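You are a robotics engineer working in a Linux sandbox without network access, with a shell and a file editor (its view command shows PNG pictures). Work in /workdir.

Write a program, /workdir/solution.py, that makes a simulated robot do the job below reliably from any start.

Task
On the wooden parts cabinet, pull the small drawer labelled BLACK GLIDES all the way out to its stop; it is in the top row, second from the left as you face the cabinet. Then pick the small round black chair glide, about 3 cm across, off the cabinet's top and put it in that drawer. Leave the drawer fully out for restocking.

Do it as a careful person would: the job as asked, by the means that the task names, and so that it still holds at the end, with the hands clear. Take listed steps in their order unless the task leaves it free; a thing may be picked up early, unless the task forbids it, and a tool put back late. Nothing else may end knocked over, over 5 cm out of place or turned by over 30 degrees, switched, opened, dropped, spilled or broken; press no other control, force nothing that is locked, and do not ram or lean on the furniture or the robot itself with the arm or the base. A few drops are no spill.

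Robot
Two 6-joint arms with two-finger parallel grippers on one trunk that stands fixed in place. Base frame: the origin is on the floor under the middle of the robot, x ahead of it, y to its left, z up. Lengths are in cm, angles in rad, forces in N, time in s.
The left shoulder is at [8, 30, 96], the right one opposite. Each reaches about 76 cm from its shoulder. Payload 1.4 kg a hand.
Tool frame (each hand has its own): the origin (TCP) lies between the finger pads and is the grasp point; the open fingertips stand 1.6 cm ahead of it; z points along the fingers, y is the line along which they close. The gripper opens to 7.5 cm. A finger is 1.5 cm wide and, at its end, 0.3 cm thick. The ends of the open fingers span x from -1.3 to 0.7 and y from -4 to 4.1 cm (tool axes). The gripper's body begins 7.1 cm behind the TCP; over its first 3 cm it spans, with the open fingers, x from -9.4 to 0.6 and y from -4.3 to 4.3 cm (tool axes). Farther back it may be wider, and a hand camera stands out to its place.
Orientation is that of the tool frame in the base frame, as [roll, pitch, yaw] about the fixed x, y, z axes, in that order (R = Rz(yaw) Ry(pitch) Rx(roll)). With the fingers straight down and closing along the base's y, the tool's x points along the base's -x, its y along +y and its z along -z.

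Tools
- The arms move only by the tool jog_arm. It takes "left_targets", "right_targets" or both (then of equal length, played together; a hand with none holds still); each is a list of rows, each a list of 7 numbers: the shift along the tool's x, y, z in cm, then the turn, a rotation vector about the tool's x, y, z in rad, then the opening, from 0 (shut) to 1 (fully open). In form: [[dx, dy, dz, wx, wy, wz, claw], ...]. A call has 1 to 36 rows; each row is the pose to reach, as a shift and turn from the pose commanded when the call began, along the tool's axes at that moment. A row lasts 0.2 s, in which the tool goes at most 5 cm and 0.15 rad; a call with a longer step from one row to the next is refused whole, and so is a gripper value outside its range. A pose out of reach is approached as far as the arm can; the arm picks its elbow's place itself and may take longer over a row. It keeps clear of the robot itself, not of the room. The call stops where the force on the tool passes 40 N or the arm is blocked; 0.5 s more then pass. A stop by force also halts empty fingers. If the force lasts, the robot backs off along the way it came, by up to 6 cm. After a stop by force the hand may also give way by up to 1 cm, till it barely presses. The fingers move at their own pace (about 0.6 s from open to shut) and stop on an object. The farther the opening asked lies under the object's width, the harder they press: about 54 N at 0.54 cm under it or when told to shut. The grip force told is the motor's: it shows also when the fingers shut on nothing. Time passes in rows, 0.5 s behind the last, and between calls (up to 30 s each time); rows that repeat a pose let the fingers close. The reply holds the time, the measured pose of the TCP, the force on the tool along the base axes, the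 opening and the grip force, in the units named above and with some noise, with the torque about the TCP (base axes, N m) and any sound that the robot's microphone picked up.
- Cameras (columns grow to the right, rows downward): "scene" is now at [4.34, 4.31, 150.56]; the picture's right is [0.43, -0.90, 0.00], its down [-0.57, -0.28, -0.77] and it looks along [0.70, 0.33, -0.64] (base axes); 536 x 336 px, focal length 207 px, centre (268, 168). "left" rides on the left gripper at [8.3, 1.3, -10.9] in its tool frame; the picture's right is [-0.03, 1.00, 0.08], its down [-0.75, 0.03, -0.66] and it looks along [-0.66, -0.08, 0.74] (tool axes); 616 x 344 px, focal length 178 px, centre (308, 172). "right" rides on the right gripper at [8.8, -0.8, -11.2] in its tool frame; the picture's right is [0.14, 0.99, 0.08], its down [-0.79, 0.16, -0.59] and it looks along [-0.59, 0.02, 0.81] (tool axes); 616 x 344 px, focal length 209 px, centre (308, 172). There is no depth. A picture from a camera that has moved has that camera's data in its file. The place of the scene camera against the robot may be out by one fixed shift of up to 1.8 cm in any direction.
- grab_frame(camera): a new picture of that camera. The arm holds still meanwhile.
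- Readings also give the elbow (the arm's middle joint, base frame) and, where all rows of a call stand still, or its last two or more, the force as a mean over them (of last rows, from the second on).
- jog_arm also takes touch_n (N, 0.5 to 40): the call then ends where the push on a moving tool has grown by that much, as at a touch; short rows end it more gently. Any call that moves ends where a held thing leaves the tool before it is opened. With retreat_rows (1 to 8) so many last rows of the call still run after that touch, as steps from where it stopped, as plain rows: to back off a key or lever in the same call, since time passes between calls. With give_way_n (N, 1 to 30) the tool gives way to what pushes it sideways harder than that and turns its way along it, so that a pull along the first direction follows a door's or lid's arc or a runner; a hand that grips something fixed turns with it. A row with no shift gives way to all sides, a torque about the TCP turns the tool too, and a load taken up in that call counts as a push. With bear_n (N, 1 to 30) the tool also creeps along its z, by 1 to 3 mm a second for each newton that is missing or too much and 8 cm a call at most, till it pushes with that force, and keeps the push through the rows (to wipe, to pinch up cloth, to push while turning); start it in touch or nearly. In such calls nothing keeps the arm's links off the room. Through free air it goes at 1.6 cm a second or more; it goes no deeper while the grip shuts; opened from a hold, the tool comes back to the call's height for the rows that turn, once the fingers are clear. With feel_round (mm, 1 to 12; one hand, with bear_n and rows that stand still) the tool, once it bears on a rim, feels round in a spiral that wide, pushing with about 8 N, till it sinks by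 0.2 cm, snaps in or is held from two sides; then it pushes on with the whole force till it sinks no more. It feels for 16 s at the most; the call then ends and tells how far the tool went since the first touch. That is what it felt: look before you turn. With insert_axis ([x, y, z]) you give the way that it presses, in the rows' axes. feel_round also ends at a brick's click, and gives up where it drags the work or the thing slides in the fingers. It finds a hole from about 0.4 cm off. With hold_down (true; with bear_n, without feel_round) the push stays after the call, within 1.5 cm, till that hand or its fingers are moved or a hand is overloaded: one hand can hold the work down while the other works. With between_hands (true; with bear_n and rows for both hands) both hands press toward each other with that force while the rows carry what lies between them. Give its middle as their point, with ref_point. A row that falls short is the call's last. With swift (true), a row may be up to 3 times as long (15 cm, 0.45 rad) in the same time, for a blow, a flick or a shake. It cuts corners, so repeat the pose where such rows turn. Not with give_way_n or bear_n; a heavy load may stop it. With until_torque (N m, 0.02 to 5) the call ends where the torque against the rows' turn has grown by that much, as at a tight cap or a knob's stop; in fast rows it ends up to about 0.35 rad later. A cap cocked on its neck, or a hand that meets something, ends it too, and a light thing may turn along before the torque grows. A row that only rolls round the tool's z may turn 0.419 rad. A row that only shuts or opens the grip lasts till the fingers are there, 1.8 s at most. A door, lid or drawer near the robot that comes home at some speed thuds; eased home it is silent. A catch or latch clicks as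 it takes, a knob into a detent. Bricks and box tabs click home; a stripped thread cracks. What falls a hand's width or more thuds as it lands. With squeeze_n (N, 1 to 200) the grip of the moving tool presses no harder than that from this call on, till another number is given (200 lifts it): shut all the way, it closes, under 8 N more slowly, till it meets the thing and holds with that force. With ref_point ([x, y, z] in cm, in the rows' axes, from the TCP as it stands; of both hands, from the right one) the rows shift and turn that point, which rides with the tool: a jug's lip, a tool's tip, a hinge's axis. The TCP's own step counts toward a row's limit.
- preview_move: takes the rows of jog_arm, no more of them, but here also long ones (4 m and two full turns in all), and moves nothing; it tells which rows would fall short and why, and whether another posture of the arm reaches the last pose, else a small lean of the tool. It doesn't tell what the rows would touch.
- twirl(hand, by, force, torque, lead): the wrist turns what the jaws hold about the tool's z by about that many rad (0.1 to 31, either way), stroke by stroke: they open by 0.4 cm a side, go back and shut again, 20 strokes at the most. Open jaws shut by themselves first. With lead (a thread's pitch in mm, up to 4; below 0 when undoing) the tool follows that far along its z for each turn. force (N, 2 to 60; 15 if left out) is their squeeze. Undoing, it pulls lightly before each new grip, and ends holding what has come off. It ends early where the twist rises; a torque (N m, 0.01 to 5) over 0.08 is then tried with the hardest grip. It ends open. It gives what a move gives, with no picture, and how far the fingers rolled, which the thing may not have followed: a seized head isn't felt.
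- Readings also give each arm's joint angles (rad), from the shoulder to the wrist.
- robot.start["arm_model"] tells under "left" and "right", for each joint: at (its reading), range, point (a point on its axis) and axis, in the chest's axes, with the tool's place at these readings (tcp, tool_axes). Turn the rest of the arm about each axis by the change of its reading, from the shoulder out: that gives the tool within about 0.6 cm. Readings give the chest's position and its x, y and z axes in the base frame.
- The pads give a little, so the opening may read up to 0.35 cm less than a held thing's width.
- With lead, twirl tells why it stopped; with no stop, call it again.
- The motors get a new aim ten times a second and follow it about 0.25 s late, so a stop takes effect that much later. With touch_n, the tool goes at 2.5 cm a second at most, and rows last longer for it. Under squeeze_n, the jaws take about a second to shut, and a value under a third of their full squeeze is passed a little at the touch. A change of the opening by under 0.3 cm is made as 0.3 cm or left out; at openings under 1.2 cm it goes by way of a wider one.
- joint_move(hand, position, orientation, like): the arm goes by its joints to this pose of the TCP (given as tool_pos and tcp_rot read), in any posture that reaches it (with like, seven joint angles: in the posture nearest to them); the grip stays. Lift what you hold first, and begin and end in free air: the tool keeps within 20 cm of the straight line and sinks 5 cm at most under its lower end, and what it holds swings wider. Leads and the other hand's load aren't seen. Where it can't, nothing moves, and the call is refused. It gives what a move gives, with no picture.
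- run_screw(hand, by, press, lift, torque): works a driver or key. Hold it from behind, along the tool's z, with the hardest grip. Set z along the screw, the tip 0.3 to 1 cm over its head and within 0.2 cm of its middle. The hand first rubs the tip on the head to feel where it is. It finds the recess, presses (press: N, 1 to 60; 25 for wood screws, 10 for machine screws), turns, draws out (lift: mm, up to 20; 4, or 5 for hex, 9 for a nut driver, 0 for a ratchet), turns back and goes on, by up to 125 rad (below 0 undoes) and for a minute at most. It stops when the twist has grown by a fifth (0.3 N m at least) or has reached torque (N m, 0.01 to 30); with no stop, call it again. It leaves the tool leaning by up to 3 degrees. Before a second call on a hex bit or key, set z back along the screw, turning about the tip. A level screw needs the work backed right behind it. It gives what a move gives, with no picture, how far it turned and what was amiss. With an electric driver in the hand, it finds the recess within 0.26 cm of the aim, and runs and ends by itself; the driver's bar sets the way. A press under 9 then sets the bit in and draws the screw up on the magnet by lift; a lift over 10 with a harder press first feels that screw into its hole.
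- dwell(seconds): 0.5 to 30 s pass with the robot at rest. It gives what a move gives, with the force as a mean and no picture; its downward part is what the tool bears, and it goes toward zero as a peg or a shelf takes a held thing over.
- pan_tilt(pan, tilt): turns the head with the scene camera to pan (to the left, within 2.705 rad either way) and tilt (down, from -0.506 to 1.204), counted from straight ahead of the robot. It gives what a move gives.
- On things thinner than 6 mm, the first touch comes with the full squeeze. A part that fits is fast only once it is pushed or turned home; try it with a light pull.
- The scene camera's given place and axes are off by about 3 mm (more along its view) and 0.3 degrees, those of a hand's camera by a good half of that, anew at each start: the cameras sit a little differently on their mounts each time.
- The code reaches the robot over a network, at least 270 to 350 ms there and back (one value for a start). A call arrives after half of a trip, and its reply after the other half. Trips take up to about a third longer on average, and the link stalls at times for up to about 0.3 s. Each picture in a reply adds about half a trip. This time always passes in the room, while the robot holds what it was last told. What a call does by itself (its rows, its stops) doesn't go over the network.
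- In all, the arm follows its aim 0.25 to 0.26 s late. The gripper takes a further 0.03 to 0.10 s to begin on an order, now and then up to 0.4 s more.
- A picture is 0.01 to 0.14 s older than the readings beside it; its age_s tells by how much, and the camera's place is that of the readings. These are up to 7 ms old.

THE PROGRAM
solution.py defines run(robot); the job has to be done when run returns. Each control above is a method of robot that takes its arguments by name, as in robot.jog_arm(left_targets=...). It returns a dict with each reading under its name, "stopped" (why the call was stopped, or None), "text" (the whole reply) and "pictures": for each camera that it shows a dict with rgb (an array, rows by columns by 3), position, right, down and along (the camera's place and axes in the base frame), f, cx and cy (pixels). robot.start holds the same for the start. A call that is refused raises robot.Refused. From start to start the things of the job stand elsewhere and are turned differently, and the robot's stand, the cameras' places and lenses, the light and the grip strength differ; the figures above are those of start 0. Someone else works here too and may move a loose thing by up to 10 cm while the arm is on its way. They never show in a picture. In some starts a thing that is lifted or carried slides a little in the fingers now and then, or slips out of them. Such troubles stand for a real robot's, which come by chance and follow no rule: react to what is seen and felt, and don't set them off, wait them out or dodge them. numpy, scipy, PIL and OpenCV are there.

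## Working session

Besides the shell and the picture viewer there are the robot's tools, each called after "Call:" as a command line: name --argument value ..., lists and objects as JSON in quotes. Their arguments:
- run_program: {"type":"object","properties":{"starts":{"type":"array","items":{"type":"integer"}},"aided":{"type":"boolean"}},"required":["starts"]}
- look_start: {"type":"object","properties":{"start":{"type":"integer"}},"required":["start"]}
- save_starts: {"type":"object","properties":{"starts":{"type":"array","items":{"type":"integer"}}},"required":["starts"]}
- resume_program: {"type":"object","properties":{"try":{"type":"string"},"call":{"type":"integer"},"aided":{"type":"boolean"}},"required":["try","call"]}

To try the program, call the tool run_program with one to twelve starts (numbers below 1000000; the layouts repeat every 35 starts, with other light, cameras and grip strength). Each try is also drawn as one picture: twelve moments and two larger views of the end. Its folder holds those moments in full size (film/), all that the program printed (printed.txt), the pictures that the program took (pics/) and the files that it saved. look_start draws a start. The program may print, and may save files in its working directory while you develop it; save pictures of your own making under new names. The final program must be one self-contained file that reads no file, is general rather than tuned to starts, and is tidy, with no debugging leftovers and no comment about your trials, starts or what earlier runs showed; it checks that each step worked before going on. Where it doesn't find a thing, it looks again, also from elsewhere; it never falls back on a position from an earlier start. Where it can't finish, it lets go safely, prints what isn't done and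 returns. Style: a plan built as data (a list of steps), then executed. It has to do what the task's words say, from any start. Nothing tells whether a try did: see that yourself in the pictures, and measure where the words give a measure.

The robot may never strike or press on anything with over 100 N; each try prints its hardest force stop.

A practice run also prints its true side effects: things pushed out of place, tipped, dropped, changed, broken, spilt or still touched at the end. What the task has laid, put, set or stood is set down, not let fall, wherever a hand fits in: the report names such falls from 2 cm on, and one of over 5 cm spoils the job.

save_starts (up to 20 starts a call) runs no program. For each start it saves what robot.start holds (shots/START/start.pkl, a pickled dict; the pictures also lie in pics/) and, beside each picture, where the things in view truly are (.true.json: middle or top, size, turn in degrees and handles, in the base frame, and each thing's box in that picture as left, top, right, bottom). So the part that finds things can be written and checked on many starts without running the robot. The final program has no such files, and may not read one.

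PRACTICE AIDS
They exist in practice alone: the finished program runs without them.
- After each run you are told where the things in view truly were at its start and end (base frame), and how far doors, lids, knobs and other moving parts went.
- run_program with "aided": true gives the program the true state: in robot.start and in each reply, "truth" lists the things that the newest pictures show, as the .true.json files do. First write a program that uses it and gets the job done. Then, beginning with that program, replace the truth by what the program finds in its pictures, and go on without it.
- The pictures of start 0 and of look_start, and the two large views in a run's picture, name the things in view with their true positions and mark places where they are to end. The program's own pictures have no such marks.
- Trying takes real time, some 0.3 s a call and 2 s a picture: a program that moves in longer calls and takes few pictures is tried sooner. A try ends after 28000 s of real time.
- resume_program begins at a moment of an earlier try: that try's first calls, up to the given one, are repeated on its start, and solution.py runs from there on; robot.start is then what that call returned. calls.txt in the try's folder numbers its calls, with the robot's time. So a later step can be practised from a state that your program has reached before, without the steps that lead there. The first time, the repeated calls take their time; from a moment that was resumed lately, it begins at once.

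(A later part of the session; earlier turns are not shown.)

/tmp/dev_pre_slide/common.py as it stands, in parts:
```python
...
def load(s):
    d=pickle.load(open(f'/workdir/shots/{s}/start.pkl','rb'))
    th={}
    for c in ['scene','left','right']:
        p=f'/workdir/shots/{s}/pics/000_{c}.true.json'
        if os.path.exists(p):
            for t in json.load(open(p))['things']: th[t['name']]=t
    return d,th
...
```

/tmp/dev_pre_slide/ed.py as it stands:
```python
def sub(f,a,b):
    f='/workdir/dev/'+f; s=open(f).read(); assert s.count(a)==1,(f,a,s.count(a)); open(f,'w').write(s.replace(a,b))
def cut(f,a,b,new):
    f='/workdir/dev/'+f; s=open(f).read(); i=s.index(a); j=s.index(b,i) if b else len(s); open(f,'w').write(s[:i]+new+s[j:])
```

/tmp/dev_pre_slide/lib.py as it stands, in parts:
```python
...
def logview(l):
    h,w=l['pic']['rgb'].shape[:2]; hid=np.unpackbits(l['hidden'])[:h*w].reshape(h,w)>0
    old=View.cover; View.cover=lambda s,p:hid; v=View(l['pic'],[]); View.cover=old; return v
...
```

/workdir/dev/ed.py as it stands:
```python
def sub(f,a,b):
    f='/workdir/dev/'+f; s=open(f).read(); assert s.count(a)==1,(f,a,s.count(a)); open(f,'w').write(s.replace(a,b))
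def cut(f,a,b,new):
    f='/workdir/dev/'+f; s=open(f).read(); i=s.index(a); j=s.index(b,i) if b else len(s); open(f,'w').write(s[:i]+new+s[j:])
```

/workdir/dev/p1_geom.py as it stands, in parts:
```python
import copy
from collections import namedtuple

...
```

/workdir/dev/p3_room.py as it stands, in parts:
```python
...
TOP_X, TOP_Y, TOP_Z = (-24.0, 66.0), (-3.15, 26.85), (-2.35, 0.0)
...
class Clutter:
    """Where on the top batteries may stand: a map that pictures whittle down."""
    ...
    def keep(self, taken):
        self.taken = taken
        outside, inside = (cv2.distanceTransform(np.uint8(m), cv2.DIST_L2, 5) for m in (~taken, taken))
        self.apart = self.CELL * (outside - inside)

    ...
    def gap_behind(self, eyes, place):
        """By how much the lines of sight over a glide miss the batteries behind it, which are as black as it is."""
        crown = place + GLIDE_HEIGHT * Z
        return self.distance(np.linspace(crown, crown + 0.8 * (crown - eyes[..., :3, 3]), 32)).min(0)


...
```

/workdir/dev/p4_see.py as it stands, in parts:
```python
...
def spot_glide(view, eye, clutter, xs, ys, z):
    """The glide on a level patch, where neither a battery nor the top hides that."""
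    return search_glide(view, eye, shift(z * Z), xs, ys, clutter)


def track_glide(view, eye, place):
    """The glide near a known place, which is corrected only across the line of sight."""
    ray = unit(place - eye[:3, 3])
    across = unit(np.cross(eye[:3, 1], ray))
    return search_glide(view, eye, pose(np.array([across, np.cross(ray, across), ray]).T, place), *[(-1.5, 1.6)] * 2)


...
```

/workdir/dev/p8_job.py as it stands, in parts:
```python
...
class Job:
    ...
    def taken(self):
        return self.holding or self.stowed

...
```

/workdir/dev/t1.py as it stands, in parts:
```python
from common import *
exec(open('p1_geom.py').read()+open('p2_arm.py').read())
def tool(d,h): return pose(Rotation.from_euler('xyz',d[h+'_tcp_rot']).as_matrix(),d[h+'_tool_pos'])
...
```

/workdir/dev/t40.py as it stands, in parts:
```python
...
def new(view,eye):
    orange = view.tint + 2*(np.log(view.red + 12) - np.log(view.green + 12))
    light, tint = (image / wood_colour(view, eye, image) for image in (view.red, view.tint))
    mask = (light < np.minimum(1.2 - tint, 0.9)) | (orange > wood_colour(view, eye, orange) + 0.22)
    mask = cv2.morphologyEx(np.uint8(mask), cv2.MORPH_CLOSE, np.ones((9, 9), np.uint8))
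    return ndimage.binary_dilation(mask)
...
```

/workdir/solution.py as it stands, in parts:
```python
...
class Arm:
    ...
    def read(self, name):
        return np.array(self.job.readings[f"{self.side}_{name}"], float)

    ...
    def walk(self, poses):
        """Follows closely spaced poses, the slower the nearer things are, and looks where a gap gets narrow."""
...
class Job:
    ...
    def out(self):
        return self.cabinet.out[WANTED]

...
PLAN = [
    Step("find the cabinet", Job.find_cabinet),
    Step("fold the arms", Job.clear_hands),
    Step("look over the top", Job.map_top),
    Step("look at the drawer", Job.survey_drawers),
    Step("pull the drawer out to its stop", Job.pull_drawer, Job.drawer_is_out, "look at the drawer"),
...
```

```bash
cd /workdir/dev; python3 - <<'E'
from ed import *
sub('p1_geom.py','import copy\n','''"""Pulls the BLACK GLIDES drawer out to its stop and sets the black glide from the cabinet's top down in it.

The cameras find the cabinet by fitting a model of its edges to their pictures. The same fit tells where each
hand truly is and how far the drawers are out. Grips and ways are then searched on the model, clear of the
batteries that stand on the top. PLAN, at the end, lists the steps and their checks. Lengths are in cm.
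"""
import copy
''')
E
cat p[1-9]_*.py > ../solution.py; cd ..; python3 -m py_compile solution.py; python3 - <<'E'
import ast,re,collections
s=open('/workdir/solution.py').read(); t=ast.parse(s)
loads=collections.Counter([n.id for n in ast.walk(t) if isinstance(n,ast.Name) and isinstance(n.ctx,ast.Load)]+[n.attr for n in ast.walk(t) if isinstance(n,ast.Attribute) and isinstance(n.ctx,ast.Load)])
for n in ast.walk(t):
    if isinstance(n,(ast.FunctionDef,ast.ClassDef)) and not loads[n.name] and n.name!='__init__': print('def',n.name)
    if isinstance(n,ast.Name) and isinstance(n.ctx,ast.Store) and not loads[n.id] and n.id!='_': print('name',n.id,n.lineno)
    if isinstance(n,ast.Attribute) and isinstance(n.ctx,ast.Store) and not loads[n.attr]: print('attr',n.attr)
    if isinstance(n,ast.FunctionDef):
        l={m.id for m in ast.walk(n) if isinstance(m,ast.Name) and isinstance(m.ctx,ast.Load)}
        st={m.id for m in ast.walk(n) if isinstance(m,ast.Name) and isinstance(m.ctx,ast.Store)}|{a.arg for a in n.args.args}
        u=st-l-{'_','self'}
        if u: print('local',n.name,u)
print(len(s.split('\n')),max(map(len,s.split('\n'))),re.findall(r'open\(|pickle|truth|import .*',s))
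E
grep -n "#" solution.py | grep -v "# --" ; grep -n "print(" solution.py; cp solution.py dev/bak/final_a.py
```

```text
1755 120 ['import copy', 'import namedtuple', 'import cv2', 'import numpy as np', 'import ndimage, optimize', 'import Rotation']
197:# Cabinet frame: x to the right as one faces it, y into it, z up. The origin lies on
198:# the top, over the knob of the wanted drawer when that is shut.
809:# The likely size of an arm's errors, and of their change over a long move: the cabinet's
810:# frame (shift and turn), the six joints, and the camera's mount (shift and turn).
1109:PULL_LEAD = 4.0  # how far the soft arm's aim runs ahead of a drawer that it pulls
1347:# A battery that is moved: by which arm, its grip where it belongs and where it is now, and a map with both places.
1581:        if abs(grip[2, 1]) > 0.15:  # a leaning hand rests its lower finger, so that the upper one catches the rim
1718:# Where the plan can't be finished, each of these steps is tried on its own.
1738:            print(f"{step.name}: {failure}")
1749:        print("Done: the glide lies in the drawer, and the drawer is fully out.")
1754:    print("Not done: " + "; ".join(undone) + ".")
```

Call:
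run_program --starts '[2100,2101,2102,2103,2104,2105,2106,2107,2108,2109,2110,2111]'

```text
start 2100: the program ran to its end; ended at 222 s after 83 calls; force stops 0; side effects: none; picture: runs/035_start2100/film.png
truly, at the start (base frame, cm): black glides drawer middle [74.4, 23.0, 87.4], slid to 0.0 (shut 0.0, open 16.4); felt glide middle [60.8, 37.2, 96.4], turned -119.0 degrees; white glides drawer middle [65.7, 33.9, 87.4], slid to 0.0 (shut 0.0, open 16.4); beech plugs ten drawer middle [65.7, 33.9, 78.9], slid to 0.0 (shut 0.0, open 16.4); beech keys sixty drawer middle [65.7, 33.9, 70.4], slid to 0.0 (shut 0.0, open 16.4); beech shims six drawer middle [65.7, 33.9, 61.9], slid to 0.0 (shut 0.0, open 16.4)
truly, at the end (base frame, cm): black glides drawer middle [61.6, 12.7, 87.4], slid to 16.4 (shut 0.0, open 16.4); felt glide middle [59.6, 9.9, 86.3], turned -146.0 degrees; cab a top [62.4, 13.4, 85.4], turned -51.0 degrees
truly, parts that move: black glides drawer slides from 0 (shut) to 164 (open) mm: 0 at the start, 0 to 164 on the way, 164 at the end; white glides drawer slides from 0 (shut) to 164 (open) mm: 0 at the start, 0 to 0 on the way, 0 at the end; beech plugs ten drawer slides from 0 (shut) to 164 (open) mm: 0 at the start, 0 to 0 on the way, 0 at the end; beech keys sixty drawer slides from 0 (shut) to 164 (open) mm: 0 at the start, 0 to 0 on the way, 0 at the end; beech shims six drawer slides from 0 (shut) to 164 (open) mm: 0 at the start, 0 to 0 on the way, 0 at the end; beech plugs twelve drawer slides from 0 (shut) to 164 (open) mm: 0 at the start, 0 to 0 on the way, 0 at the end; brown glides drawer slides from 0 (shut) to 164 (open) mm: 0 at the start, 0 to 0 on the way, 0 at the end; beech keys seventy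 drawer slides from 0 (shut) to 164 (open) mm: 26 at the start, 26 to 26 on the way, 26 at the end
pick the glide up: the glide no longer lies where it was seen
Done: the glide lies in the drawer, and the drawer is fully out.

start 2101: the program ran to its end; ended at 207 s after 74 calls; force stops 0; side effects: none; picture: runs/035_start2101/film.png
truly, at the start (base frame, cm): black glides drawer middle [66.8, 32.3, 88.3], slid to 2.57 (shut 0.0, open 16.4); felt glide middle [60.5, 40.4, 97.2], turned -37.0 degrees; white glides drawer middle [58.0, 43.2, 88.3], slid to 2.58 (shut 0.0, open 16.4); beech plugs ten drawer middle [60.0, 44.8, 79.8], slid to 0.0 (shut 0.0, open 16.4); beech keys sixty drawer middle [60.0, 44.8, 71.3], slid to 0.0 (shut 0.0, open 16.4); beech plugs twelve drawer middle [66.7, 32.2, 79.8], slid to 2.69 (shut 0.0, open 16.4); beech shims six drawer middle [57.7, 42.9, 62.8], slid to 2.96 (shut 0.0, open 16.4); speaker battery middle [68.2, 32.0, 101.4], turned -84.0 degrees; beech keys seventy drawer middle [68.8, 33.9, 71.3], slid to 0.0 (shut 0.0, open 16.4)
truly, at the end (base frame, cm): black glides drawer middle [56.1, 23.6, 88.3], slid to 16.39 (shut 0.0, open 16.4); felt glide middle [53.3, 21.4, 87.1], turned -105.0 degrees; cab a top [56.9, 24.3, 86.3], turned -51.0 degrees
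truly, parts that move: black glides drawer slides from 0 (shut) to 164 (open) mm: 25.7 at the start, 25.7 to 164 on the way, 163.9 at the end; white glides drawer slides from 0 (shut) to 164 (open) mm: 25.8 at the start, 25.8 to 25.8 on the way, 25.8 at the end; beech plugs ten drawer slides from 0 (shut) to 164 (open) mm: 0 at the start, 0 to 0 on the way, 0 at the end; beech keys sixty drawer slides from 0 (shut) to 164 (open) mm: 0 at the start, 0 to 0 on the way, 0 at the end; beech plugs twelve drawer slides from 0 (shut) to 164 (open) mm: 26.9 at the start, 26.9 to 26.9 on the way, 26.9 at the end; beech shims six drawer slides from 0 (shut) to 164 (open) mm: 29.6 at the start, 29.6 to 29.6 on the way, 29.6 at the end; beech keys seventy drawer slides from 0 (shut) to 164 (open) mm: 0 at the start, 0 to 0 on the way, 0 at the end; brown glides drawer slides from 0 (shut) to 164 (open) mm: 27.9 at the start, 27.9 to 27.9 on the way, 27.9 at the end
Done: the glide lies in the drawer, and the drawer is fully out.

start 2102: the program ran to its end; ended at 393 s after 130 calls; force stops 0; side effects: none; picture: runs/035_start2102/film.png
truly, at the start (base frame, cm): black glides drawer middle [73.5, 5.3, 88.3], slid to 2.57 (shut 0.0, open 16.4); felt glide middle [62.5, 9.4, 97.1], turned 25.0 degrees; white glides drawer middle [66.3, 17.5, 88.3], slid to 0.0 (shut 0.0, open 16.4); beech plugs ten drawer middle [66.3, 17.5, 79.8], slid to 0.0 (shut 0.0, open 16.4); beech keys sixty drawer middle [66.3, 17.5, 71.3], slid to 0.0 (shut 0.0, open 16.4); beech shims six drawer middle [66.3, 17.5, 62.8], slid to 0.0 (shut 0.0, open 16.4); six millimetre beech shim middle [66.9, 18.2, 61.1], turned -53.0 degrees; beech plugs twelve drawer middle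 [75.4, 6.9, 79.8], slid to 0.0 (shut 0.0, open 16.4); speaker battery middle [77.5, -9.7, 101.4], turned -46.0 degrees
truly, at the end (base frame, cm): black glides drawer middle [63.0, -3.8, 88.3], slid to 16.4 (shut 0.0, open 16.4); felt glide middle [62.4, -5.2, 87.0], turned 31.0 degrees; cab a top [63.8, -3.1, 86.3], turned -49.0 degrees
truly, parts that move: black glides drawer slides from 0 (shut) to 164 (open) mm: 25.7 at the start, 25.7 to 164 on the way, 164 at the end; white glides drawer slides from 0 (shut) to 164 (open) mm: 0 at the start, 0 to 0 on the way, 0 at the end; beech plugs ten drawer slides from 0 (shut) to 164 (open) mm: 0 at the start, 0 to 0 on the way, 0 at the end; beech keys sixty drawer slides from 0 (shut) to 164 (open) mm: 0 at the start, 0 to 0 on the way, 0 at the end; beech shims six drawer slides from 0 (shut) to 164 (open) mm: 0 at the start, 0 to 0 on the way, 0 at the end; beech plugs twelve drawer slides from 0 (shut) to 164 (open) mm: 0 at the start, 0 to 0 on the way, 0 at the end; brown glides drawer slides from 0 (shut) to 164 (open) mm: 0 at the start, 0 to 0 on the way, 0 at the end; beech plugs fourteen drawer slides from 0 (shut) to 164 (open) mm: 0 at the start, 0 to 0 on the way, 0 at the end
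pull the drawer out to its stop: the left hand was held up 1.2 cm from its aim
pick the glide up: the glide no longer lies where it was seen
Done: the glide lies in the drawer, and the drawer is fully out.

start 2103: the program ran to its end; ended at 301 s after 102 calls; force stops 0; side effects: none; picture: runs/035_start2103/film.png
truly, at the start (base frame, cm): black glides drawer middle [62.8, -2.7, 87.3], slid to 2.57 (shut 0.0, open 16.4); felt glide middle [60.6, 10.5, 96.3], turned -157.0 degrees; grey glides drawer middle [66.1, -30.7, 87.3], slid to 0.0 (shut 0.0, open 16.4); speaker battery middle [62.4, -21.7, 100.5], turned -89.0 degrees; beech plugs sixteen drawer middle [66.1, -30.7, 78.8], slid to 0.0 (shut 0.0, open 16.4); brown glides drawer middle [65.8, -16.7, 87.3], slid to 0.0 (shut 0.0, open 16.4); beige glides drawer middle [66.5, -44.7, 87.3], slid to 0.0 (shut 0.0, open 16.4); beech plugs fourteen drawer middle [65.8, -16.7, 78.8], slid to 0.0 (shut 0.0, open 16.4); white glides drawer middle [65.1, 11.3, 87.3], slid to 0.0 (shut 0.0, open 16.4); beech keys forty drawer middle [66.5, -44.7, 78.8], slid to 0.0 (shut 0.0, open 16.4); beech knobs twenty-five drawer middle [66.1, -30.7, 70.3], slid to 0.0 (shut 0.0, open 16.4); beech plugs ten drawer middle [65.1, 11.3, 78.8], slid to 0.0 (shut 0.0, open 16.4); speaker battery middle [62.1, -8.7, 100.5], turned -86.0 degrees; battery charger middle [65.8, -50.4, 98.5], turned -89.0 degrees; beech knobs twenty drawer middle [65.8, -16.7, 70.3], slid to 0.0 (shut 0.0, open 16.4); speaker battery middle [58.6, 2.9, 100.5], turned -117.0 degrees
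truly, at the end (base frame, cm): black glides drawer middle [49.0, -3.1, 87.3], slid to 16.39 (shut 0.0, open 16.4); felt glide middle [45.7, -3.0, 86.2], turned 162.0 degrees; cab a top [50.0, -3.0, 85.3], turned -89.0 degrees
truly, parts that move: black glides drawer slides from 0 (shut) to 164 (open) mm: 25.7 at the start, 25.7 to 164 on the way, 163.9 at the end; grey glides drawer slides from 0 (shut) to 164 (open) mm: 0 at the start, 0 to 0 on the way, 0 at the end; beech plugs sixteen drawer slides from 0 (shut) to 164 (open) mm: 0 at the start, 0 to 0 on the way, 0 at the end; brown glides drawer slides from 0 (shut) to 164 (open) mm: 0 at the start, 0 to 0 on the way, 0 at the end; beige glides drawer slides from 0 (shut) to 164 (open) mm: 0 at the start, 0 to 0 on the way, 0 at the end; beech plugs fourteen drawer slides from 0 (shut) to 164 (open) mm: 0 at the start, 0 to 0 on the way, 0 at the end; white glides drawer slides from 0 (shut) to 164 (open) mm: 0 at the start, 0 to 0 on the way, 0 at the end; beech keys forty drawer slides from 0 (shut) to 164 (open) mm: 0 at the start, 0 to 0 on the way, 0 at the end
pick the glide up: the glide is not in the fingers
Done: the glide lies in the drawer, and the drawer is fully out.

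start 2104: the program ran to its end; ended at 204 s after 76 calls; force stops 0; side effects: none; picture: runs/035_start2104/film.png
truly, at the start (base frame, cm): black glides drawer middle [70.3, 31.6, 87.1], slid to 2.89 (shut 0.0, open 16.4); felt glide middle [61.4, 42.1, 96.0], turned -126.0 degrees; white glides drawer middle [62.2, 43.4, 87.1], slid to 0.0 (shut 0.0, open 16.4); beech plugs ten drawer middle [62.2, 43.4, 78.6], slid to 0.0 (shut 0.0, open 16.4); speaker battery middle [65.1, 24.7, 100.3], turned -38.0 degrees; beech keys sixty drawer middle [62.2, 43.4, 70.1], slid to 0.0 (shut 0.0, open 16.4); six millimetre beech shim middle [56.7, 37.6, 60.0], turned -47.0 degrees; beech shims six drawer middle [60.1, 41.1, 61.6], slid to 3.09 (shut 0.0, open 16.4); beech plugs twelve drawer middle [72.3, 33.6, 78.6], slid to 0.0 (shut 0.0, open 16.4)
truly, at the end (base frame, cm): black glides drawer middle [61.0, 21.8, 87.1], slid to 16.4 (shut 0.0, open 16.4); felt glide middle [58.6, 20.5, 85.9], turned -174.0 degrees; cab a top [61.7, 22.6, 85.2], turned -44.0 degrees
truly, parts that move: black glides drawer slides from 0 (shut) to 164 (open) mm: 28.9 at the start, 28.9 to 164 on the way, 164 at the end; white glides drawer slides from 0 (shut) to 164 (open) mm: 0 at the start, 0 to 0 on the way, 0 at the end; beech plugs ten drawer slides from 0 (shut) to 164 (open) mm: 0 at the start, 0 to 0 on the way, 0 at the end; beech keys sixty drawer slides from 0 (shut) to 164 (open) mm: 0 at the start, 0 to 0 on the way, 0 at the end; beech shims six drawer slides from 0 (shut) to 164 (open) mm: 30.9 at the start, 30.9 to 30.9 on the way, 30.9 at the end; beech plugs twelve drawer slides from 0 (shut) to 164 (open) mm: 0 at the start, 0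 to 0 on the way, 0 at the end; brown glides drawer slides from 0 (shut) to 164 (open) mm: 0 at the start, 0 to 0 on the way, 0 at the end; workshop light switch turns from 0 (shut) to 60 (open) degrees: 60 at the start, 60 to 60 on the way, 60 at the end
Done: the glide lies in the drawer, and the drawer is fully out.

start 2105: the program ran to its end; ended at 244 s after 82 calls; force stops 0; side effects: none; picture: runs/035_start2105/film.png
truly, at the start (base frame, cm): black glides drawer middle [59.4, 16.3, 86.6], slid to 3.03 (shut 0.0, open 16.4); felt glide middle [41.1, 19.4, 95.5], turned 34.0 degrees; white glides drawer middle [45.7, 20.7, 86.6], slid to 0.0 (shut 0.0, open 16.4); speaker battery middle [52.0, 13.9, 99.8], turned -40.0 degrees; beech plugs ten drawer middle [45.7, 20.7, 78.1], slid to 0.0 (shut 0.0, open 16.4); speaker battery middle [64.1, 15.4, 99.8], turned -2.0 degrees; beech plugs twelve drawer middle [59.7, 19.3, 78.1], slid to 0.0 (shut 0.0, open 16.4); beech keys sixty drawer middle [45.7, 20.7, 69.6], slid to 0.0 (shut 0.0, open 16.4); brown glides drawer middle [73.6, 18.0, 86.6], slid to 0.0 (shut 0.0, open 16.4); beech keys seventy drawer middle [59.7, 19.3, 69.6], slid to 0.0 (shut 0.0, open 16.4); speaker battery middle [77.1, 14.2, 99.8], turned -5.0 degrees; beech shims six drawer middle [45.7, 20.7, 61.1], slid to 0.0 (shut 0.0, open 16.4); beech plugs fourteen drawer middle [73.6, 18.0, 78.1], slid to 0.0 (shut 0.0, open 16.4); six millimetre beech shim middle [45.7, 21.6, 59.4], turned -9.0 degrees
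truly, at the end (base frame, cm): black glides drawer middle [58.1, 3.0, 86.6], slid to 16.4 (shut 0.0, open 16.4); felt glide middle [60.3, -3.1, 85.4], turned 56.0 degrees; cab a top [58.2, 4.0, 84.6], turned -5.0 degrees; white glides drawer middle [45.7, 20.7, 86.6], slid to 0.0 (shut 0.0, open 16.4); speaker battery middle [52.0, 13.9, 99.8], turned -40.0 degrees; beech plugs ten drawer middle [45.7, 20.7, 78.1], slid to 0.0 (shut 0.0, open 16.4); beech keys sixty drawer middle [45.7, 20.7, 69.6], slid to 0.0 (shut 0.0, open 16.4)
truly, parts that move: black glides drawer slides from 0 (shut) to 164 (open) mm: 30.3 at the start, 30.3 to 164 on the way, 164 at the end; white glides drawer slides from 0 (shut) to 164 (open) mm: 0 at the start, 0 to 0 on the way, 0 at the end; beech plugs ten drawer slides from 0 (shut) to 164 (open) mm: 0 at the start, 0 to 0 on the way, 0 at the end; beech plugs twelve drawer slides from 0 (shut) to 164 (open) mm: 0 at the start, 0 to 0 on the way, 0 at the end; beech keys sixty drawer slides from 0 (shut) to 164 (open) mm: 0 at the start, 0 to 0 on the way, 0 at the end; brown glides drawer slides from 0 (shut) to 164 (open) mm: 0 at the start, 0 to 0 on the way, 0 at the end; beech keys seventy drawer slides from 0 (shut) to 164 (open) mm: 0 at the start, 0 to 0 on the way, 0 at the end; beech shims six drawer slides from 0 (shut) to 164 (open) mm: 0 at the start, 0 to 0 on the way, 0 at the end
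Done: the glide lies in the drawer, and the drawer is fully out.

start 2106: the program ran to its end; ended at 264 s after 101 calls; force stops 0; side effects: none; picture: runs/035_start2106/film.png
truly, at the start (base frame, cm): black glides drawer middle [59.0, 0.4, 88.0], slid to 3.0 (shut 0.0, open 16.4); felt glide middle [54.6, 8.8, 97.0], turned 96.0 degrees; speaker battery middle [49.1, -26.0, 101.2], turned -94.0 degrees; beige glides drawer middle [59.0, -41.7, 88.0], slid to 0.0 (shut 0.0, open 16.4); beech keys forty drawer middle [59.0, -41.7, 79.5], slid to 0.0 (shut 0.0, open 16.4); battery charger middle [57.9, -47.5, 99.2], turned -94.0 degrees; beech knobs thirty drawer middle [56.1, -41.5, 71.0], slid to 2.92 (shut 0.0, open 16.4); grey glides drawer middle [60.0, -27.7, 88.0], slid to 0.0 (shut 0.0, open 16.4); white glides drawer middle [59.9, 14.4, 88.0], slid to 3.1 (shut 0.0, open 16.4); thirty millimetre beech knob middle [57.1, -41.6, 70.5], turned -99.0 degrees; beech plugs sixteen drawer middle [60.0, -27.7, 79.5], slid to 0.0 (shut 0.0, open 16.4); beech plugs eight drawer middle [58.0, -55.7, 88.0], slid to 0.0 (shut 0.0, open 16.4); speaker battery middle [50.0, -13.0, 101.2], turned -91.0 degrees; battery charger power switch middle [57.5, -53.6, 101.3], turned to 0.0 degrees (shut 0.0, open 90.0); beech keys fifty drawer middle [58.0, -55.7, 79.5], slid to 0.0 (shut 0.0, open 16.4); sixty millimetre beech tenon key middle [54.9, 11.6, 69.5], turned 144.0 degrees
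truly, at the end (base frame, cm): black glides drawer middle [45.6, 1.3, 88.0], slid to 16.39 (shut 0.0, open 16.4); felt glide middle [42.1, 1.5, 86.9], turned 12.0 degrees; cab a top [46.6, 1.3, 86.0], turned -94.0 degrees; speaker battery middle [49.1, -26.0, 101.2], turned -94.0 degrees; speaker battery middle [50.0, -13.0, 101.2], turned -91.0 degrees; battery charger middle [57.9, -47.5, 99.2], turned -94.0 degrees
truly, parts that move: black glides drawer slides from 0 (shut) to 164 (open) mm: 30 at the start, 30 to 164 on the way, 163.9 at the end; beige glides drawer slides from 0 (shut) to 164 (open) mm: 0 at the start, 0 to 0 on the way, 0 at the end; beech keys forty drawer slides from 0 (shut) to 164 (open) mm: 0 at the start, 0 to 0 on the way, 0 at the end; beech knobs thirty drawer slides from 0 (shut) to 164 (open) mm: 29.2 at the start, 29.2 to 29.2 on the way, 29.2 at the end; grey glides drawer slides from 0 (shut) to 164 (open) mm: 0 at the start, 0 to 0 on the way, 0 at the end; white glides drawer slides from 0 (shut) to 164 (open) mm: 31 at the start, 31 to 31 on the way, 31 at the end; beech plugs sixteen drawer slides from 0 (shut) to 164 (open) mm: 0 at the start, 0 to 0 on the way, 0 at the end; beech plugs eight drawer slides from 0 (shut) to 164 (open) mm: 0 at the start, 0 to 0 on the way, 0 at the end
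Done: the glide lies in the drawer, and the drawer is fully out.

start 2107: the program ran to its end; ended at 199 s after 73 calls; force stops 0; side effects: none; picture: runs/035_start2107/film.png
truly, at the start (base frame, cm): black glides drawer middle [68.7, 2.1, 87.3], slid to 0.0 (shut 0.0, open 16.4); felt glide middle [54.4, 21.4, 96.2], turned -174.0 degrees; white glides drawer middle [67.4, 16.0, 87.3], slid to 0.0 (shut 0.0, open 16.4); speaker battery middle [67.4, -21.7, 100.4], turned -85.0 degrees; grey glides drawer middle [71.3, -25.8, 87.3], slid to 0.0 (shut 0.0, open 16.4); speaker battery middle [61.2, 8.5, 100.4], turned -41.0 degrees; beech plugs ten drawer middle [67.4, 16.0, 78.8], slid to 0.0 (shut 0.0, open 16.4); beech plugs sixteen drawer middle [71.3, -25.8, 78.8], slid to 0.0 (shut 0.0, open 16.4); beige glides drawer middle [72.6, -39.7, 87.3], slid to 0.0 (shut 0.0, open 16.4); brown glides drawer middle [70.0, -11.9, 87.3], slid to 0.0 (shut 0.0, open 16.4); beech keys forty drawer middle [72.6, -39.7, 78.8], slid to 0.0 (shut 0.0, open 16.4); speaker battery middle [66.2, -8.8, 100.4], turned -82.0 degrees; beech keys sixty drawer middle [67.4, 16.0, 70.3], slid to 0.0 (shut 0.0, open 16.4); beech plugs fourteen drawer middle [70.0, -11.9, 78.8], slid to 0.0 (shut 0.0, open 16.4); beech knobs twenty-five drawer middle [71.3, -25.8, 70.3], slid to 0.0 (shut 0.0, open 16.4); battery charger middle [72.5, -45.7, 98.4], turned -85.0 degrees
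truly, at the end (base frame, cm): black glides drawer middle [52.4, 0.6, 87.3], slid to 16.39 (shut 0.0, open 16.4); felt glide middle [49.0, -0.5, 86.1], turned 154.0 degrees; cab a top [53.4, 0.7, 85.3], turned -85.0 degrees
truly, parts that move: black glides drawer slides from 0 (shut) to 164 (open) mm: 0 at the start, 0 to 164 on the way, 163.9 at the end; white glides drawer slides from 0 (shut) to 164 (open) mm: 0 at the start, 0 to 0 on the way, 0 at the end; grey glides drawer slides from 0 (shut) to 164 (open) mm: 0 at the start, 0 to 0 on the way, 0 at the end; beech plugs ten drawer slides from 0 (shut) to 164 (open) mm: 0 at the start, 0 to 0 on the way, 0 at the end; beech plugs sixteen drawer slides from 0 (shut) to 164 (open) mm: 0 at the start, 0 to 0 on the way, 0 at the end; beige glides drawer slides from 0 (shut) to 164 (open) mm: 0 at the start, 0 to 0 on the way, 0 at the end; brown glides drawer slides from 0 (shut) to 164 (open) mm: 0 at the start, 0 to 0 on the way, 0 at the end; beech keys forty drawer slides from 0 (shut) to 164 (open) mm: 0 at the start, 0 to 0 on the way, 0 at the end
Done: the glide lies in the drawer, and the drawer is fully out.

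start 2108: the program ran to its end; ended at 213 s after 69 calls; force stops 0; side effects: none; picture: runs/035_start2108/film.png
truly, at the start (base frame, cm): black glides drawer middle [64.4, 4.2, 86.6], slid to 2.94 (shut 0.0, open 16.4); felt glide middle [56.1, 24.4, 95.6], turned -81.0 degrees; size sixteen beech plug middle [65.0, -26.4, 77.0], turned -88.0 degrees; size sixteen beech plug middle [64.6, -21.4, 77.0], turned -86.0 degrees; beige glides drawer middle [69.1, -37.5, 86.6], slid to 3.13 (shut 0.0, open 16.4); beech plugs sixteen drawer middle [67.7, -23.6, 78.1], slid to 2.91 (shut 0.0, open 16.4); grey glides drawer middle [70.6, -23.2, 86.6], slid to 0.0 (shut 0.0, open 16.4); speaker battery middle [65.8, -12.2, 99.8], turned -83.0 degrees; beech keys forty drawer middle [72.2, -37.1, 78.1], slid to 0.0 (shut 0.0, open 16.4); size sixteen beech plug middle [73.0, -25.5, 77.0], turned -78.0 degrees; brown glides drawer middle [69.0, -9.3, 86.6], slid to 0.0 (shut 0.0, open 16.4); size sixteen beech plug middle [72.4, -20.5, 77.0], turned -78.0 degrees; battery charger middle [72.7, -43.3, 97.6], turned -83.0 degrees; beech knobs twenty-five drawer middle [70.6, -23.2, 69.6], slid to 0.0 (shut 0.0, open 16.4); white glides drawer middle [65.7, 18.5, 86.6], slid to 0.0 (shut 0.0, open 16.4); beech plugs fourteen drawer middle [69.0, -9.3, 78.1], slid to 0.0 (shut 0.0, open 16.4)
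truly, at the end (base frame, cm): black glides drawer middle [51.0, 2.7, 86.6], slid to 16.4 (shut 0.0, open 16.4); felt glide middle [46.8, 1.9, 85.5], turned -132.0 degrees; cab a top [52.1, 2.8, 84.6], turned -83.0 degrees
truly, parts that move: black glides drawer slides from 0 (shut) to 164 (open) mm: 29.4 at the start, 29.4 to 164 on the way, 164 at the end; beige glides drawer slides from 0 (shut) to 164 (open) mm: 31.3 at the start, 31.3 to 31.3 on the way, 31.3 at the end; beech plugs sixteen drawer slides from 0 (shut) to 164 (open) mm: 29.1 at the start, 29.1 to 29.1 on the way, 29.1 at the end; grey glides drawer slides from 0 (shut) to 164 (open) mm: 0 at the start, 0 to 0 on the way, 0 at the end; beech keys forty drawer slides from 0 (shut) to 164 (open) mm: 0 at the start, 0 to 0 on the way, 0 at the end; brown glides drawer slides from 0 (shut) to 164 (open) mm: 0 at the start, 0 to 0 on the way, 0 at the end; beech knobs twenty-five drawer slides from 0 (shut) to 164 (open) mm: 0 at the start, 0 to 0 on the way, 0 at the end; white glides drawer slides from 0 (shut) to 164 (open) mm: 0 at the start, 0 to 0 on the way, 0 at the end
Done: the glide lies in the drawer, and the drawer is fully out.

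start 2109: the program ran to its end; ended at 231 s after 78 calls; force stops 0; side effects: none; picture: runs/035_start2109/film.png
truly, at the start (base frame, cm): black glides drawer middle [59.4, 34.6, 88.3], slid to 0.0 (shut 0.0, open 16.4); felt glide middle [50.4, 30.4, 97.3], turned -169.0 degrees; speaker battery middle [57.7, 27.3, 101.5], turned -16.0 degrees; beech plugs ten drawer middle [45.4, 34.8, 79.8], slid to 0.0 (shut 0.0, open 16.4); speaker battery middle [73.2, 23.4, 101.5], turned 2.0 degrees; beech plugs twelve drawer middle [59.4, 34.6, 79.8], slid to 0.0 (shut 0.0, open 16.4); brown glides drawer middle [73.4, 34.4, 88.3], slid to 0.0 (shut 0.0, open 16.4); beech keys sixty drawer middle [45.4, 34.8, 71.3], slid to 0.0 (shut 0.0, open 16.4); beech keys seventy drawer middle [59.3, 31.5, 71.3], slid to 3.09 (shut 0.0, open 16.4); beech plugs fourteen drawer middle [73.4, 34.4, 79.8], slid to 0.0 (shut 0.0, open 16.4); sixty millimetre beech tenon key middle [49.2, 38.8, 69.8], turned 114.0 degrees; sixty millimetre beech tenon key middle [42.9, 40.7, 69.8], turned 88.0 degrees; seventy millimetre beech tenon key middle [61.9, 37.2, 69.8], turned 85.0 degrees; speaker battery middle [86.2, 23.2, 101.5], turned -1.0 degrees; beech knobs twenty drawer middle [73.3, 31.2, 71.3], slid to 3.2 (shut 0.0, open 16.4); grey glides drawer middle [87.4, 34.1, 88.3], slid to 0.0 (shut 0.0, open 16.4)
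truly, at the end (base frame, cm): black glides drawer middle [59.1, 18.2, 88.3], slid to 16.4 (shut 0.0, open 16.4); felt glide middle [61.1, 13.6, 87.2], turned -154.0 degrees; cab a top [59.1, 19.2, 86.4], turned -1.0 degrees; white glides drawer middle [45.4, 34.8, 88.3], slid to 0.0 (shut 0.0, open 16.4); beech plugs ten drawer middle [45.4, 34.8, 79.8], slid to 0.0 (shut 0.0, open 16.4); speaker battery middle [57.7, 27.3, 101.5], turned -16.0 degrees; beech keys sixty drawer middle [45.4, 34.8, 71.3], slid to 0.0 (shut 0.0, open 16.4)
truly, parts that move: black glides drawer slides from 0 (shut) to 164 (open) mm: 0 at the start, 0 to 164 on the way, 164 at the end; beech plugs ten drawer slides from 0 (shut) to 164 (open) mm: 0 at the start, 0 to 0 on the way, 0 at the end; beech plugs twelve drawer slides from 0 (shut) to 164 (open) mm: 0 at the start, 0 to 0 on the way, 0 at the end; brown glides drawer slides from 0 (shut) to 164 (open) mm: 0 at the start, 0 to 0 on the way, 0 at the end; beech keys sixty drawer slides from 0 (shut) to 164 (open) mm: 0 at the start, 0 to 0 on the way, 0 at the end; beech keys seventy drawer slides from 0 (shut) to 164 (open) mm: 30.9 at the start, 30.9 to 30.9 on the way, 30.9 at the end; beech plugs fourteen drawer slides from 0 (shut) to 164 (open) mm: 0 at the start, 0 to 0 on the way, 0 at the end; beech knobs twenty drawer slides from 0 (shut) to 164 (open) mm: 32 at the start, 32 to 32 on the way, 32 at the end
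Done: the glide lies in the drawer, and the drawer is fully out.

start 2110: the program ran to its end; ended at 224 s after 77 calls; force stops 0; side effects: none; picture: runs/035_start2110/film.png
truly, at the start (base frame, cm): black glides drawer middle [65.7, 7.9, 86.7], slid to 0.0 (shut 0.0, open 16.4); felt glide middle [59.4, 13.7, 95.6], turned 103.0 degrees; white glides drawer middle [56.5, 18.4, 86.7], slid to 0.0 (shut 0.0, open 16.4); beech plugs ten drawer middle [54.2, 16.4, 78.2], slid to 3.06 (shut 0.0, open 16.4); size ten beech plug middle [56.4, 21.6, 77.1], turned -44.0 degrees; beech keys sixty drawer middle [54.6, 16.8, 69.7], slid to 2.52 (shut 0.0, open 16.4); speaker battery middle [68.2, -8.6, 99.9], turned -46.0 degrees; beech shims six drawer middle [56.5, 18.4, 61.2], slid to 0.0 (shut 0.0, open 16.4); speaker battery middle [59.6, 3.3, 99.9], turned -7.0 degrees; speaker battery middle [76.8, -18.3, 99.9], turned -49.0 degrees; size twelve beech plug middle [65.6, 11.1, 77.1], turned -44.0 degrees; beech plugs twelve drawer middle [63.4, 5.9, 78.2], slid to 3.05 (shut 0.0, open 16.4); size sixteen oak plug middle [50.7, 16.5, 51.6], turned -48.0 degrees; brown glides drawer middle [75.0, -2.7, 86.7], slid to 0.0 (shut 0.0, open 16.4)
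truly, at the end (base frame, cm): black glides drawer middle [53.4, -2.9, 86.7], slid to 16.4 (shut 0.0, open 16.4); felt glide middle [50.8, -6.7, 85.5], turned 59.0 degrees; cab a top [54.2, -2.2, 84.7], turned -49.0 degrees; white glides drawer middle [56.5, 18.4, 86.7], slid to 0.0 (shut 0.0, open 16.4)
truly, parts that move: black glides drawer slides from 0 (shut) to 164 (open) mm: 0 at the start, 0 to 164 on the way, 164 at the end; white glides drawer slides from 0 (shut) to 164 (open) mm: 0 at the start, 0 to 0 on the way, 0 at the end; beech plugs ten drawer slides from 0 (shut) to 164 (open) mm: 30.6 at the start, 30.6 to 30.6 on the way, 30.6 at the end; beech keys sixty drawer slides from 0 (shut) to 164 (open) mm: 25.2 at the start, 25.2 to 25.2 on the way, 25.2 at the end; beech shims six drawer slides from 0 (shut) to 164 (open) mm: 0 at the start, 0 to 0 on the way, 0 at the end; beech plugs twelve drawer slides from 0 (shut) to 164 (open) mm: 30.5 at the start, 30.5 to 30.5 on the way, 30.5 at the end; brown glides drawer slides from 0 (shut) to 164 (open) mm: 0 at the start, 0 to 0 on the way, 0 at the end; beech plugs fourteen drawer slides from 0 (shut) to 164 (open) mm: 0 at the start, 0 to 0 on the way, 0 at the end
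Done: the glide lies in the drawer, and the drawer is fully out.

start 2111: the program ran to its end; ended at 231 s after 80 calls; force stops 0; side effects: none; picture: runs/035_start2111/film.png
truly, at the start (base frame, cm): black glides drawer middle [62.9, 8.6, 88.2], slid to 3.1 (shut 0.0, open 16.4); felt glide middle [49.4, 11.0, 97.1], turned 31.0 degrees; white glides drawer middle [53.2, 18.8, 88.2], slid to 2.6 (shut 0.0, open 16.4); beech plugs ten drawer middle [55.1, 20.6, 79.7], slid to 0.0 (shut 0.0, open 16.4); beech keys sixty drawer middle [55.1, 20.6, 71.2], slid to 0.0 (shut 0.0, open 16.4); sixty millimetre beech tenon key middle [57.3, 26.6, 69.6], turned 44.0 degrees; beech shims six drawer middle [55.1, 20.6, 62.7], slid to 0.0 (shut 0.0, open 16.4); speaker battery middle [61.7, 12.4, 101.3], turned -54.0 degrees; six millimetre beech shim middle [55.6, 21.3, 61.0], turned -48.0 degrees; beech plugs twelve drawer middle [65.0, 10.8, 79.7], slid to 0.0 (shut 0.0, open 16.4); beech keys seventy drawer middle [65.0, 10.8, 71.2], slid to 0.0 (shut 0.0, open 16.4); oak plugs sixteen drawer middle [55.1, 20.6, 54.2], slid to 0.0 (shut 0.0, open 16.4)
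truly, at the end (base frame, cm): black glides drawer middle [53.5, -0.9, 88.2], slid to 16.4 (shut 0.0, open 16.4); felt glide middle [51.2, -5.2, 87.0], turned -19.0 degrees; cab a top [54.3, -0.1, 86.2], turned -44.0 degrees; white glides drawer middle [53.2, 18.8, 88.2], slid to 2.6 (shut 0.0, open 16.4)
truly, parts that move: black glides drawer slides from 0 (shut) to 164 (open) mm: 31 at the start, 31 to 164 on the way, 164 at the end; white glides drawer slides from 0 (shut) to 164 (open) mm: 26 at the start, 26 to 26 on the way, 26 at the end; beech plugs ten drawer slides from 0 (shut) to 164 (open) mm: 0 at the start, 0 to 0 on the way, 0 at the end; beech keys sixty drawer slides from 0 (shut) to 164 (open) mm: 0 at the start, 0 to 0 on the way, 0 at the end; beech shims six drawer slides from 0 (shut) to 164 (open) mm: 0 at the start, 0 to 0 on the way, 0 at the end; beech plugs twelve drawer slides from 0 (shut) to 164 (open) mm: 0 at the start, 0 to 0 on the way, 0 at the end; beech keys seventy drawer slides from 0 (shut) to 164 (open) mm: 0 at the start, 0 to 0 on the way, 0 at the end; oak plugs sixteen drawer slides from 0 (shut) to 164 (open) mm: 0 at the start, 0 to 0 on the way, 0 at the end
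Done: the glide lies in the drawer, and the drawer is fully out.
```

```bash
cd /workdir/runs; ls 035_start2103 035_start2103/pics | head -70 | paste -sd' '; cut -c1-150 035_start2103/calls.txt | sed -n '42,72p'
```

```text
035_start2103: calls.txt film film.png pics printed.txt solution.py  035_start2103/pics: 000_left.json 000_left.png 000_right.json 000_right.png 000_scene.json 000_scene.png 001_scene.json 001_scene.png 009_right.json 009_right.png 012_right.json 012_right.png 016_right.json 016_right.png 019_right.json 019_right.png 039_right.json 039_right.png 045_left.json 045_left.png 048_left.json 048_left.png 050_left.json 050_left.png 055_left.json 055_left.png 058_left.json 058_left.png 068_left.json 068_left.png 074_left.json 074_left.png 081_right.json 081_right.png 087_left.json 087_left.png 090_left.json 090_left.png 092_left.json 092_left.png 097_left.json 097_left.png 102_left.json 102_left.png 104_left.json 104_left.png 124_left.json 124_left.png 127_left.json 127_left.png 129_left.json 129_left.png
42 140.7 s jog_arm
43 141.9 s jog_arm
44 143.0 s jog_arm
45 144.1 s jog_arm
46 145.2 s jog_arm
47 146.3 s jog_arm
48 147.4 s jog_arm
49 148.4 s jog_arm
50 148.8 s grab_frame
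51 150.9 s jog_arm
52 153.4 s jog_arm
53 160.1 s jog_arm
54 162.0 s jog_arm
55 162.4 s grab_frame
56 171.7 s jog_arm
57 173.3 s jog_arm
58 181.5 s jog_arm
59 182.9 s jog_arm
60 183.3 s grab_frame
61 199.4 s jog_arm
62 201.1 s jog_arm
63 202.8 s jog_arm
64 209.8 s jog_arm
65 210.1 s grab_frame
66 212.4 s jog_arm
67 212.8 s grab_frame
68 216.0 s jog_arm
69 216.4 s grab_frame
70 218.7 s jog_arm
71 220.2 s jog_arm
72 221.3 s jog_arm
```

View /workdir/runs/035_start2103/film.png

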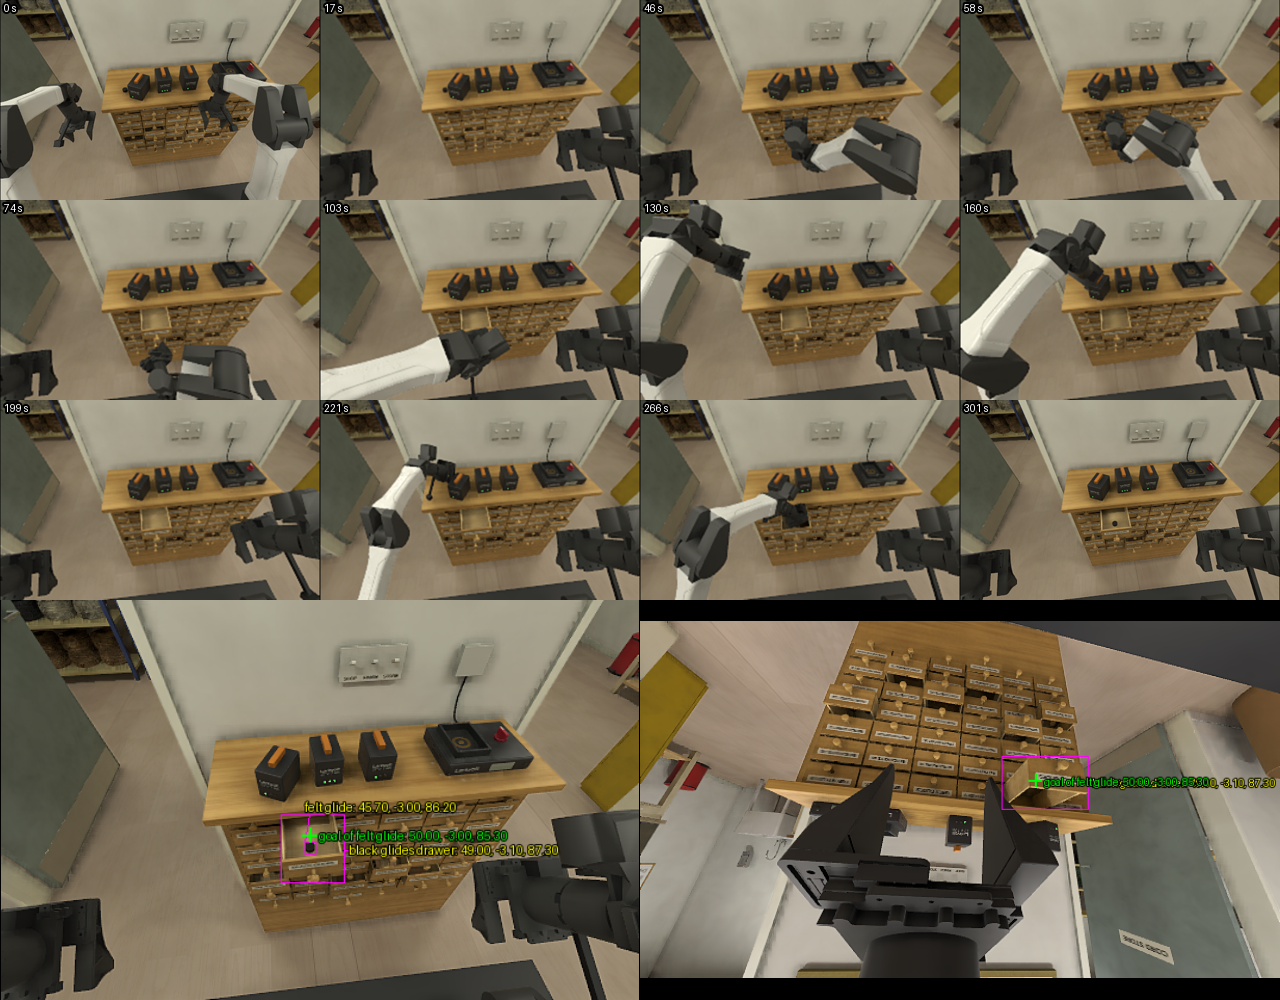

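```bash
cd /workdir/runs/035_start2103/pics; python3 -c "
from PIL import Image
fs=['050_left','055_left','058_left','068_left','074_left','087_left']
W=Image.new('RGB',(616*2,344*3))
for i,f in enumerate(fs): W.paste(Image.open(f+'.png'),(616*(i%2),344*(i//2)))
W.save('/workdir/pics/a.png')"
```

```text
(no output)
```

View /workdir/pics/a.png

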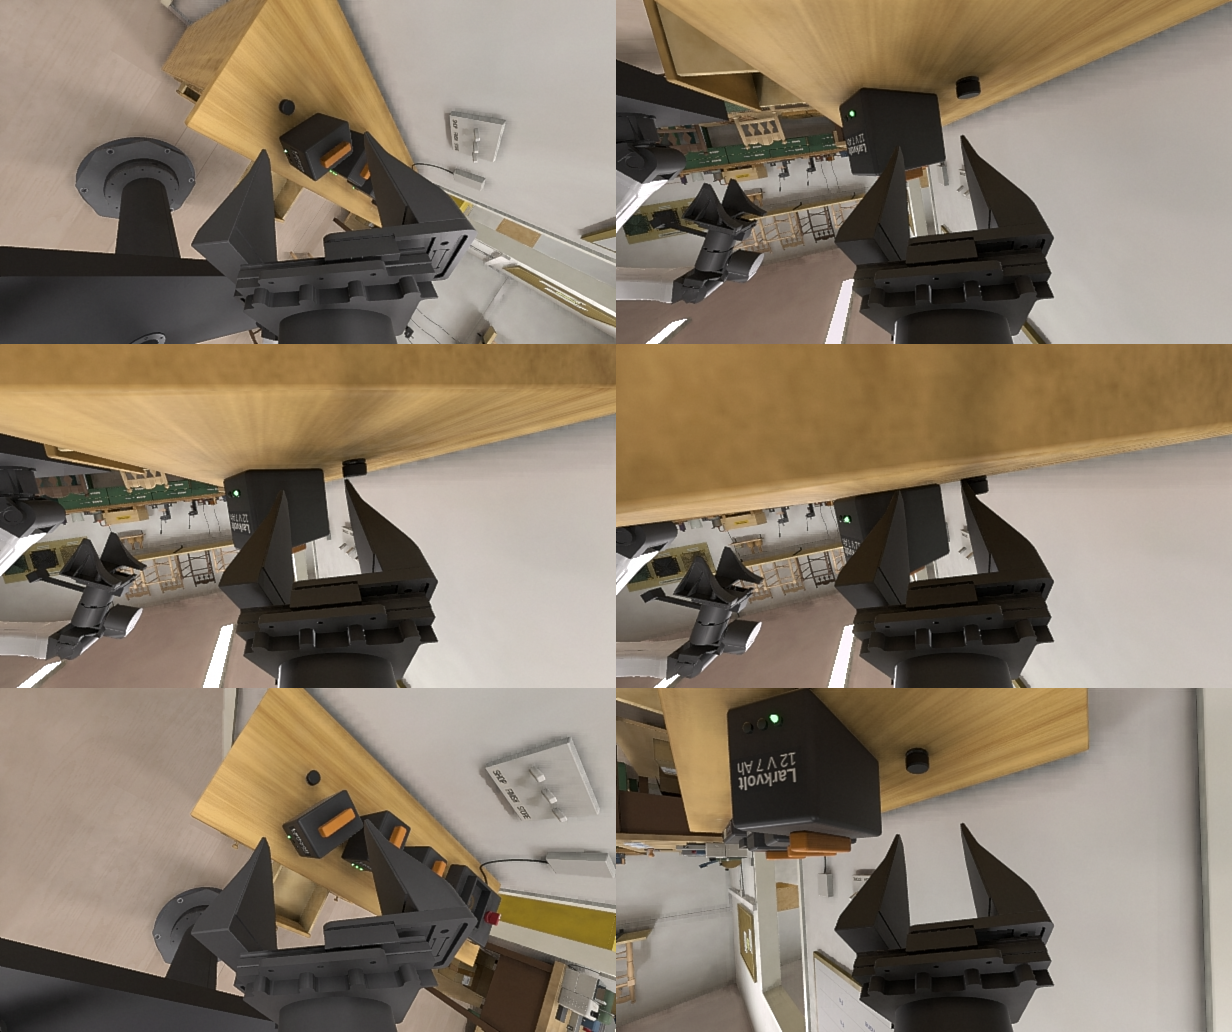

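```bash
cd /workdir/dev; cat > t57.py <<'E'
from lib import *
rows=[]
for f in sorted(glob.glob('/workdir/runs/03[1-4]_*/log.pkl')+glob.glob('/workdir/runs/029_*/log.pkl')):
    st,L=pickle.load(open(f,'rb'))
    for i,l in enumerate(L):
        for a,g in l.get('glides',[]):
            if tuple(a[1])==(-1.5,1.6):
                c=Clutter(); c.keep(np.unpackbits(l['taken'])[:c.taken.size].reshape(c.taken.shape)>0)
                p=a[0][:3,3]; v=logview(l); m,gg=track_glide(v,l['eye'],p)
                if m<.47:
                    xs,ys=(np.clip(p[k]+np.array([-11,11]),*s) for k,s in enumerate((TOP_X,TOP_Y)))
                    o=[spot_glide(v,l['eye'],c,*w,0) for w in ((xs,ys),(TOP_X,TOP_Y))]
                    rows.append((round(float(m),2),round(float(c.gap_behind(l['eye'],p)),1),*['%.2f@%.0f'%(s.merit,np.linalg.norm(s.place-p) if s.merit else -1) for s in o],f.split('/')[3][-4:]))
rows.sort()
for r in rows: print(*r,end=' | ')
E
python3 t57.py
```

```text
0.0 1.1 0.82@8 0.82@8 1073 | 0.0 5.0 0.84@6 0.84@6 1065 | 0.0 5.2 0.83@10 0.82@10 t295 | 0.0 5.5 0.65@8 0.63@8 1075 | 0.0 5.6 0.66@10 0.63@10 1075 | 0.0 6.7 0.55@8 0.55@8 1078 | 0.0 8.4 0.79@6 0.78@6 1055 | 0.0 8.4 0.82@8 0.82@8 1055 | 0.0 9.8 0.83@7 0.82@7 1071 | 0.0 11.1 0.83@10 0.82@10 1063 | 0.0 12.5 0.83@5 0.64@5 1054 | 0.13 11.0 0.71@7 0.72@7 1063 | 0.26 -0.3 0.24@3 0.24@7 1072 | 0.27 3.2 0.81@6 0.81@6 1076 | 0.29 -0.3 0.28@1 0.54@21 1072 | 0.33 -0.1 0.35@0 0.53@23 1072 | 0.34 -1.0 0.39@14 0.39@14 1075 | 0.34 -0.5 0.26@1 0.50@21 1072 | 0.37 5.1 0.79@5 0.78@5 1065 | 0.38 -1.0 0.45@14 0.45@14 1075 | 0.4 -1.1 0.45@13 0.44@13 1075 | 0.4 -1.0 0.38@15 0.38@14 1075 | 0.41 -1.0 0.37@14 0.37@14 1075 | 0.42 -1.2 0.40@14 0.38@15 1075 | 0.42 -0.2 0.49@0 0.47@42 1072 | 0.46 -1.1 0.46@0 0.50@19 1078 | 0.47 -0.5 0.49@0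 0.49@0 1075 | 
```

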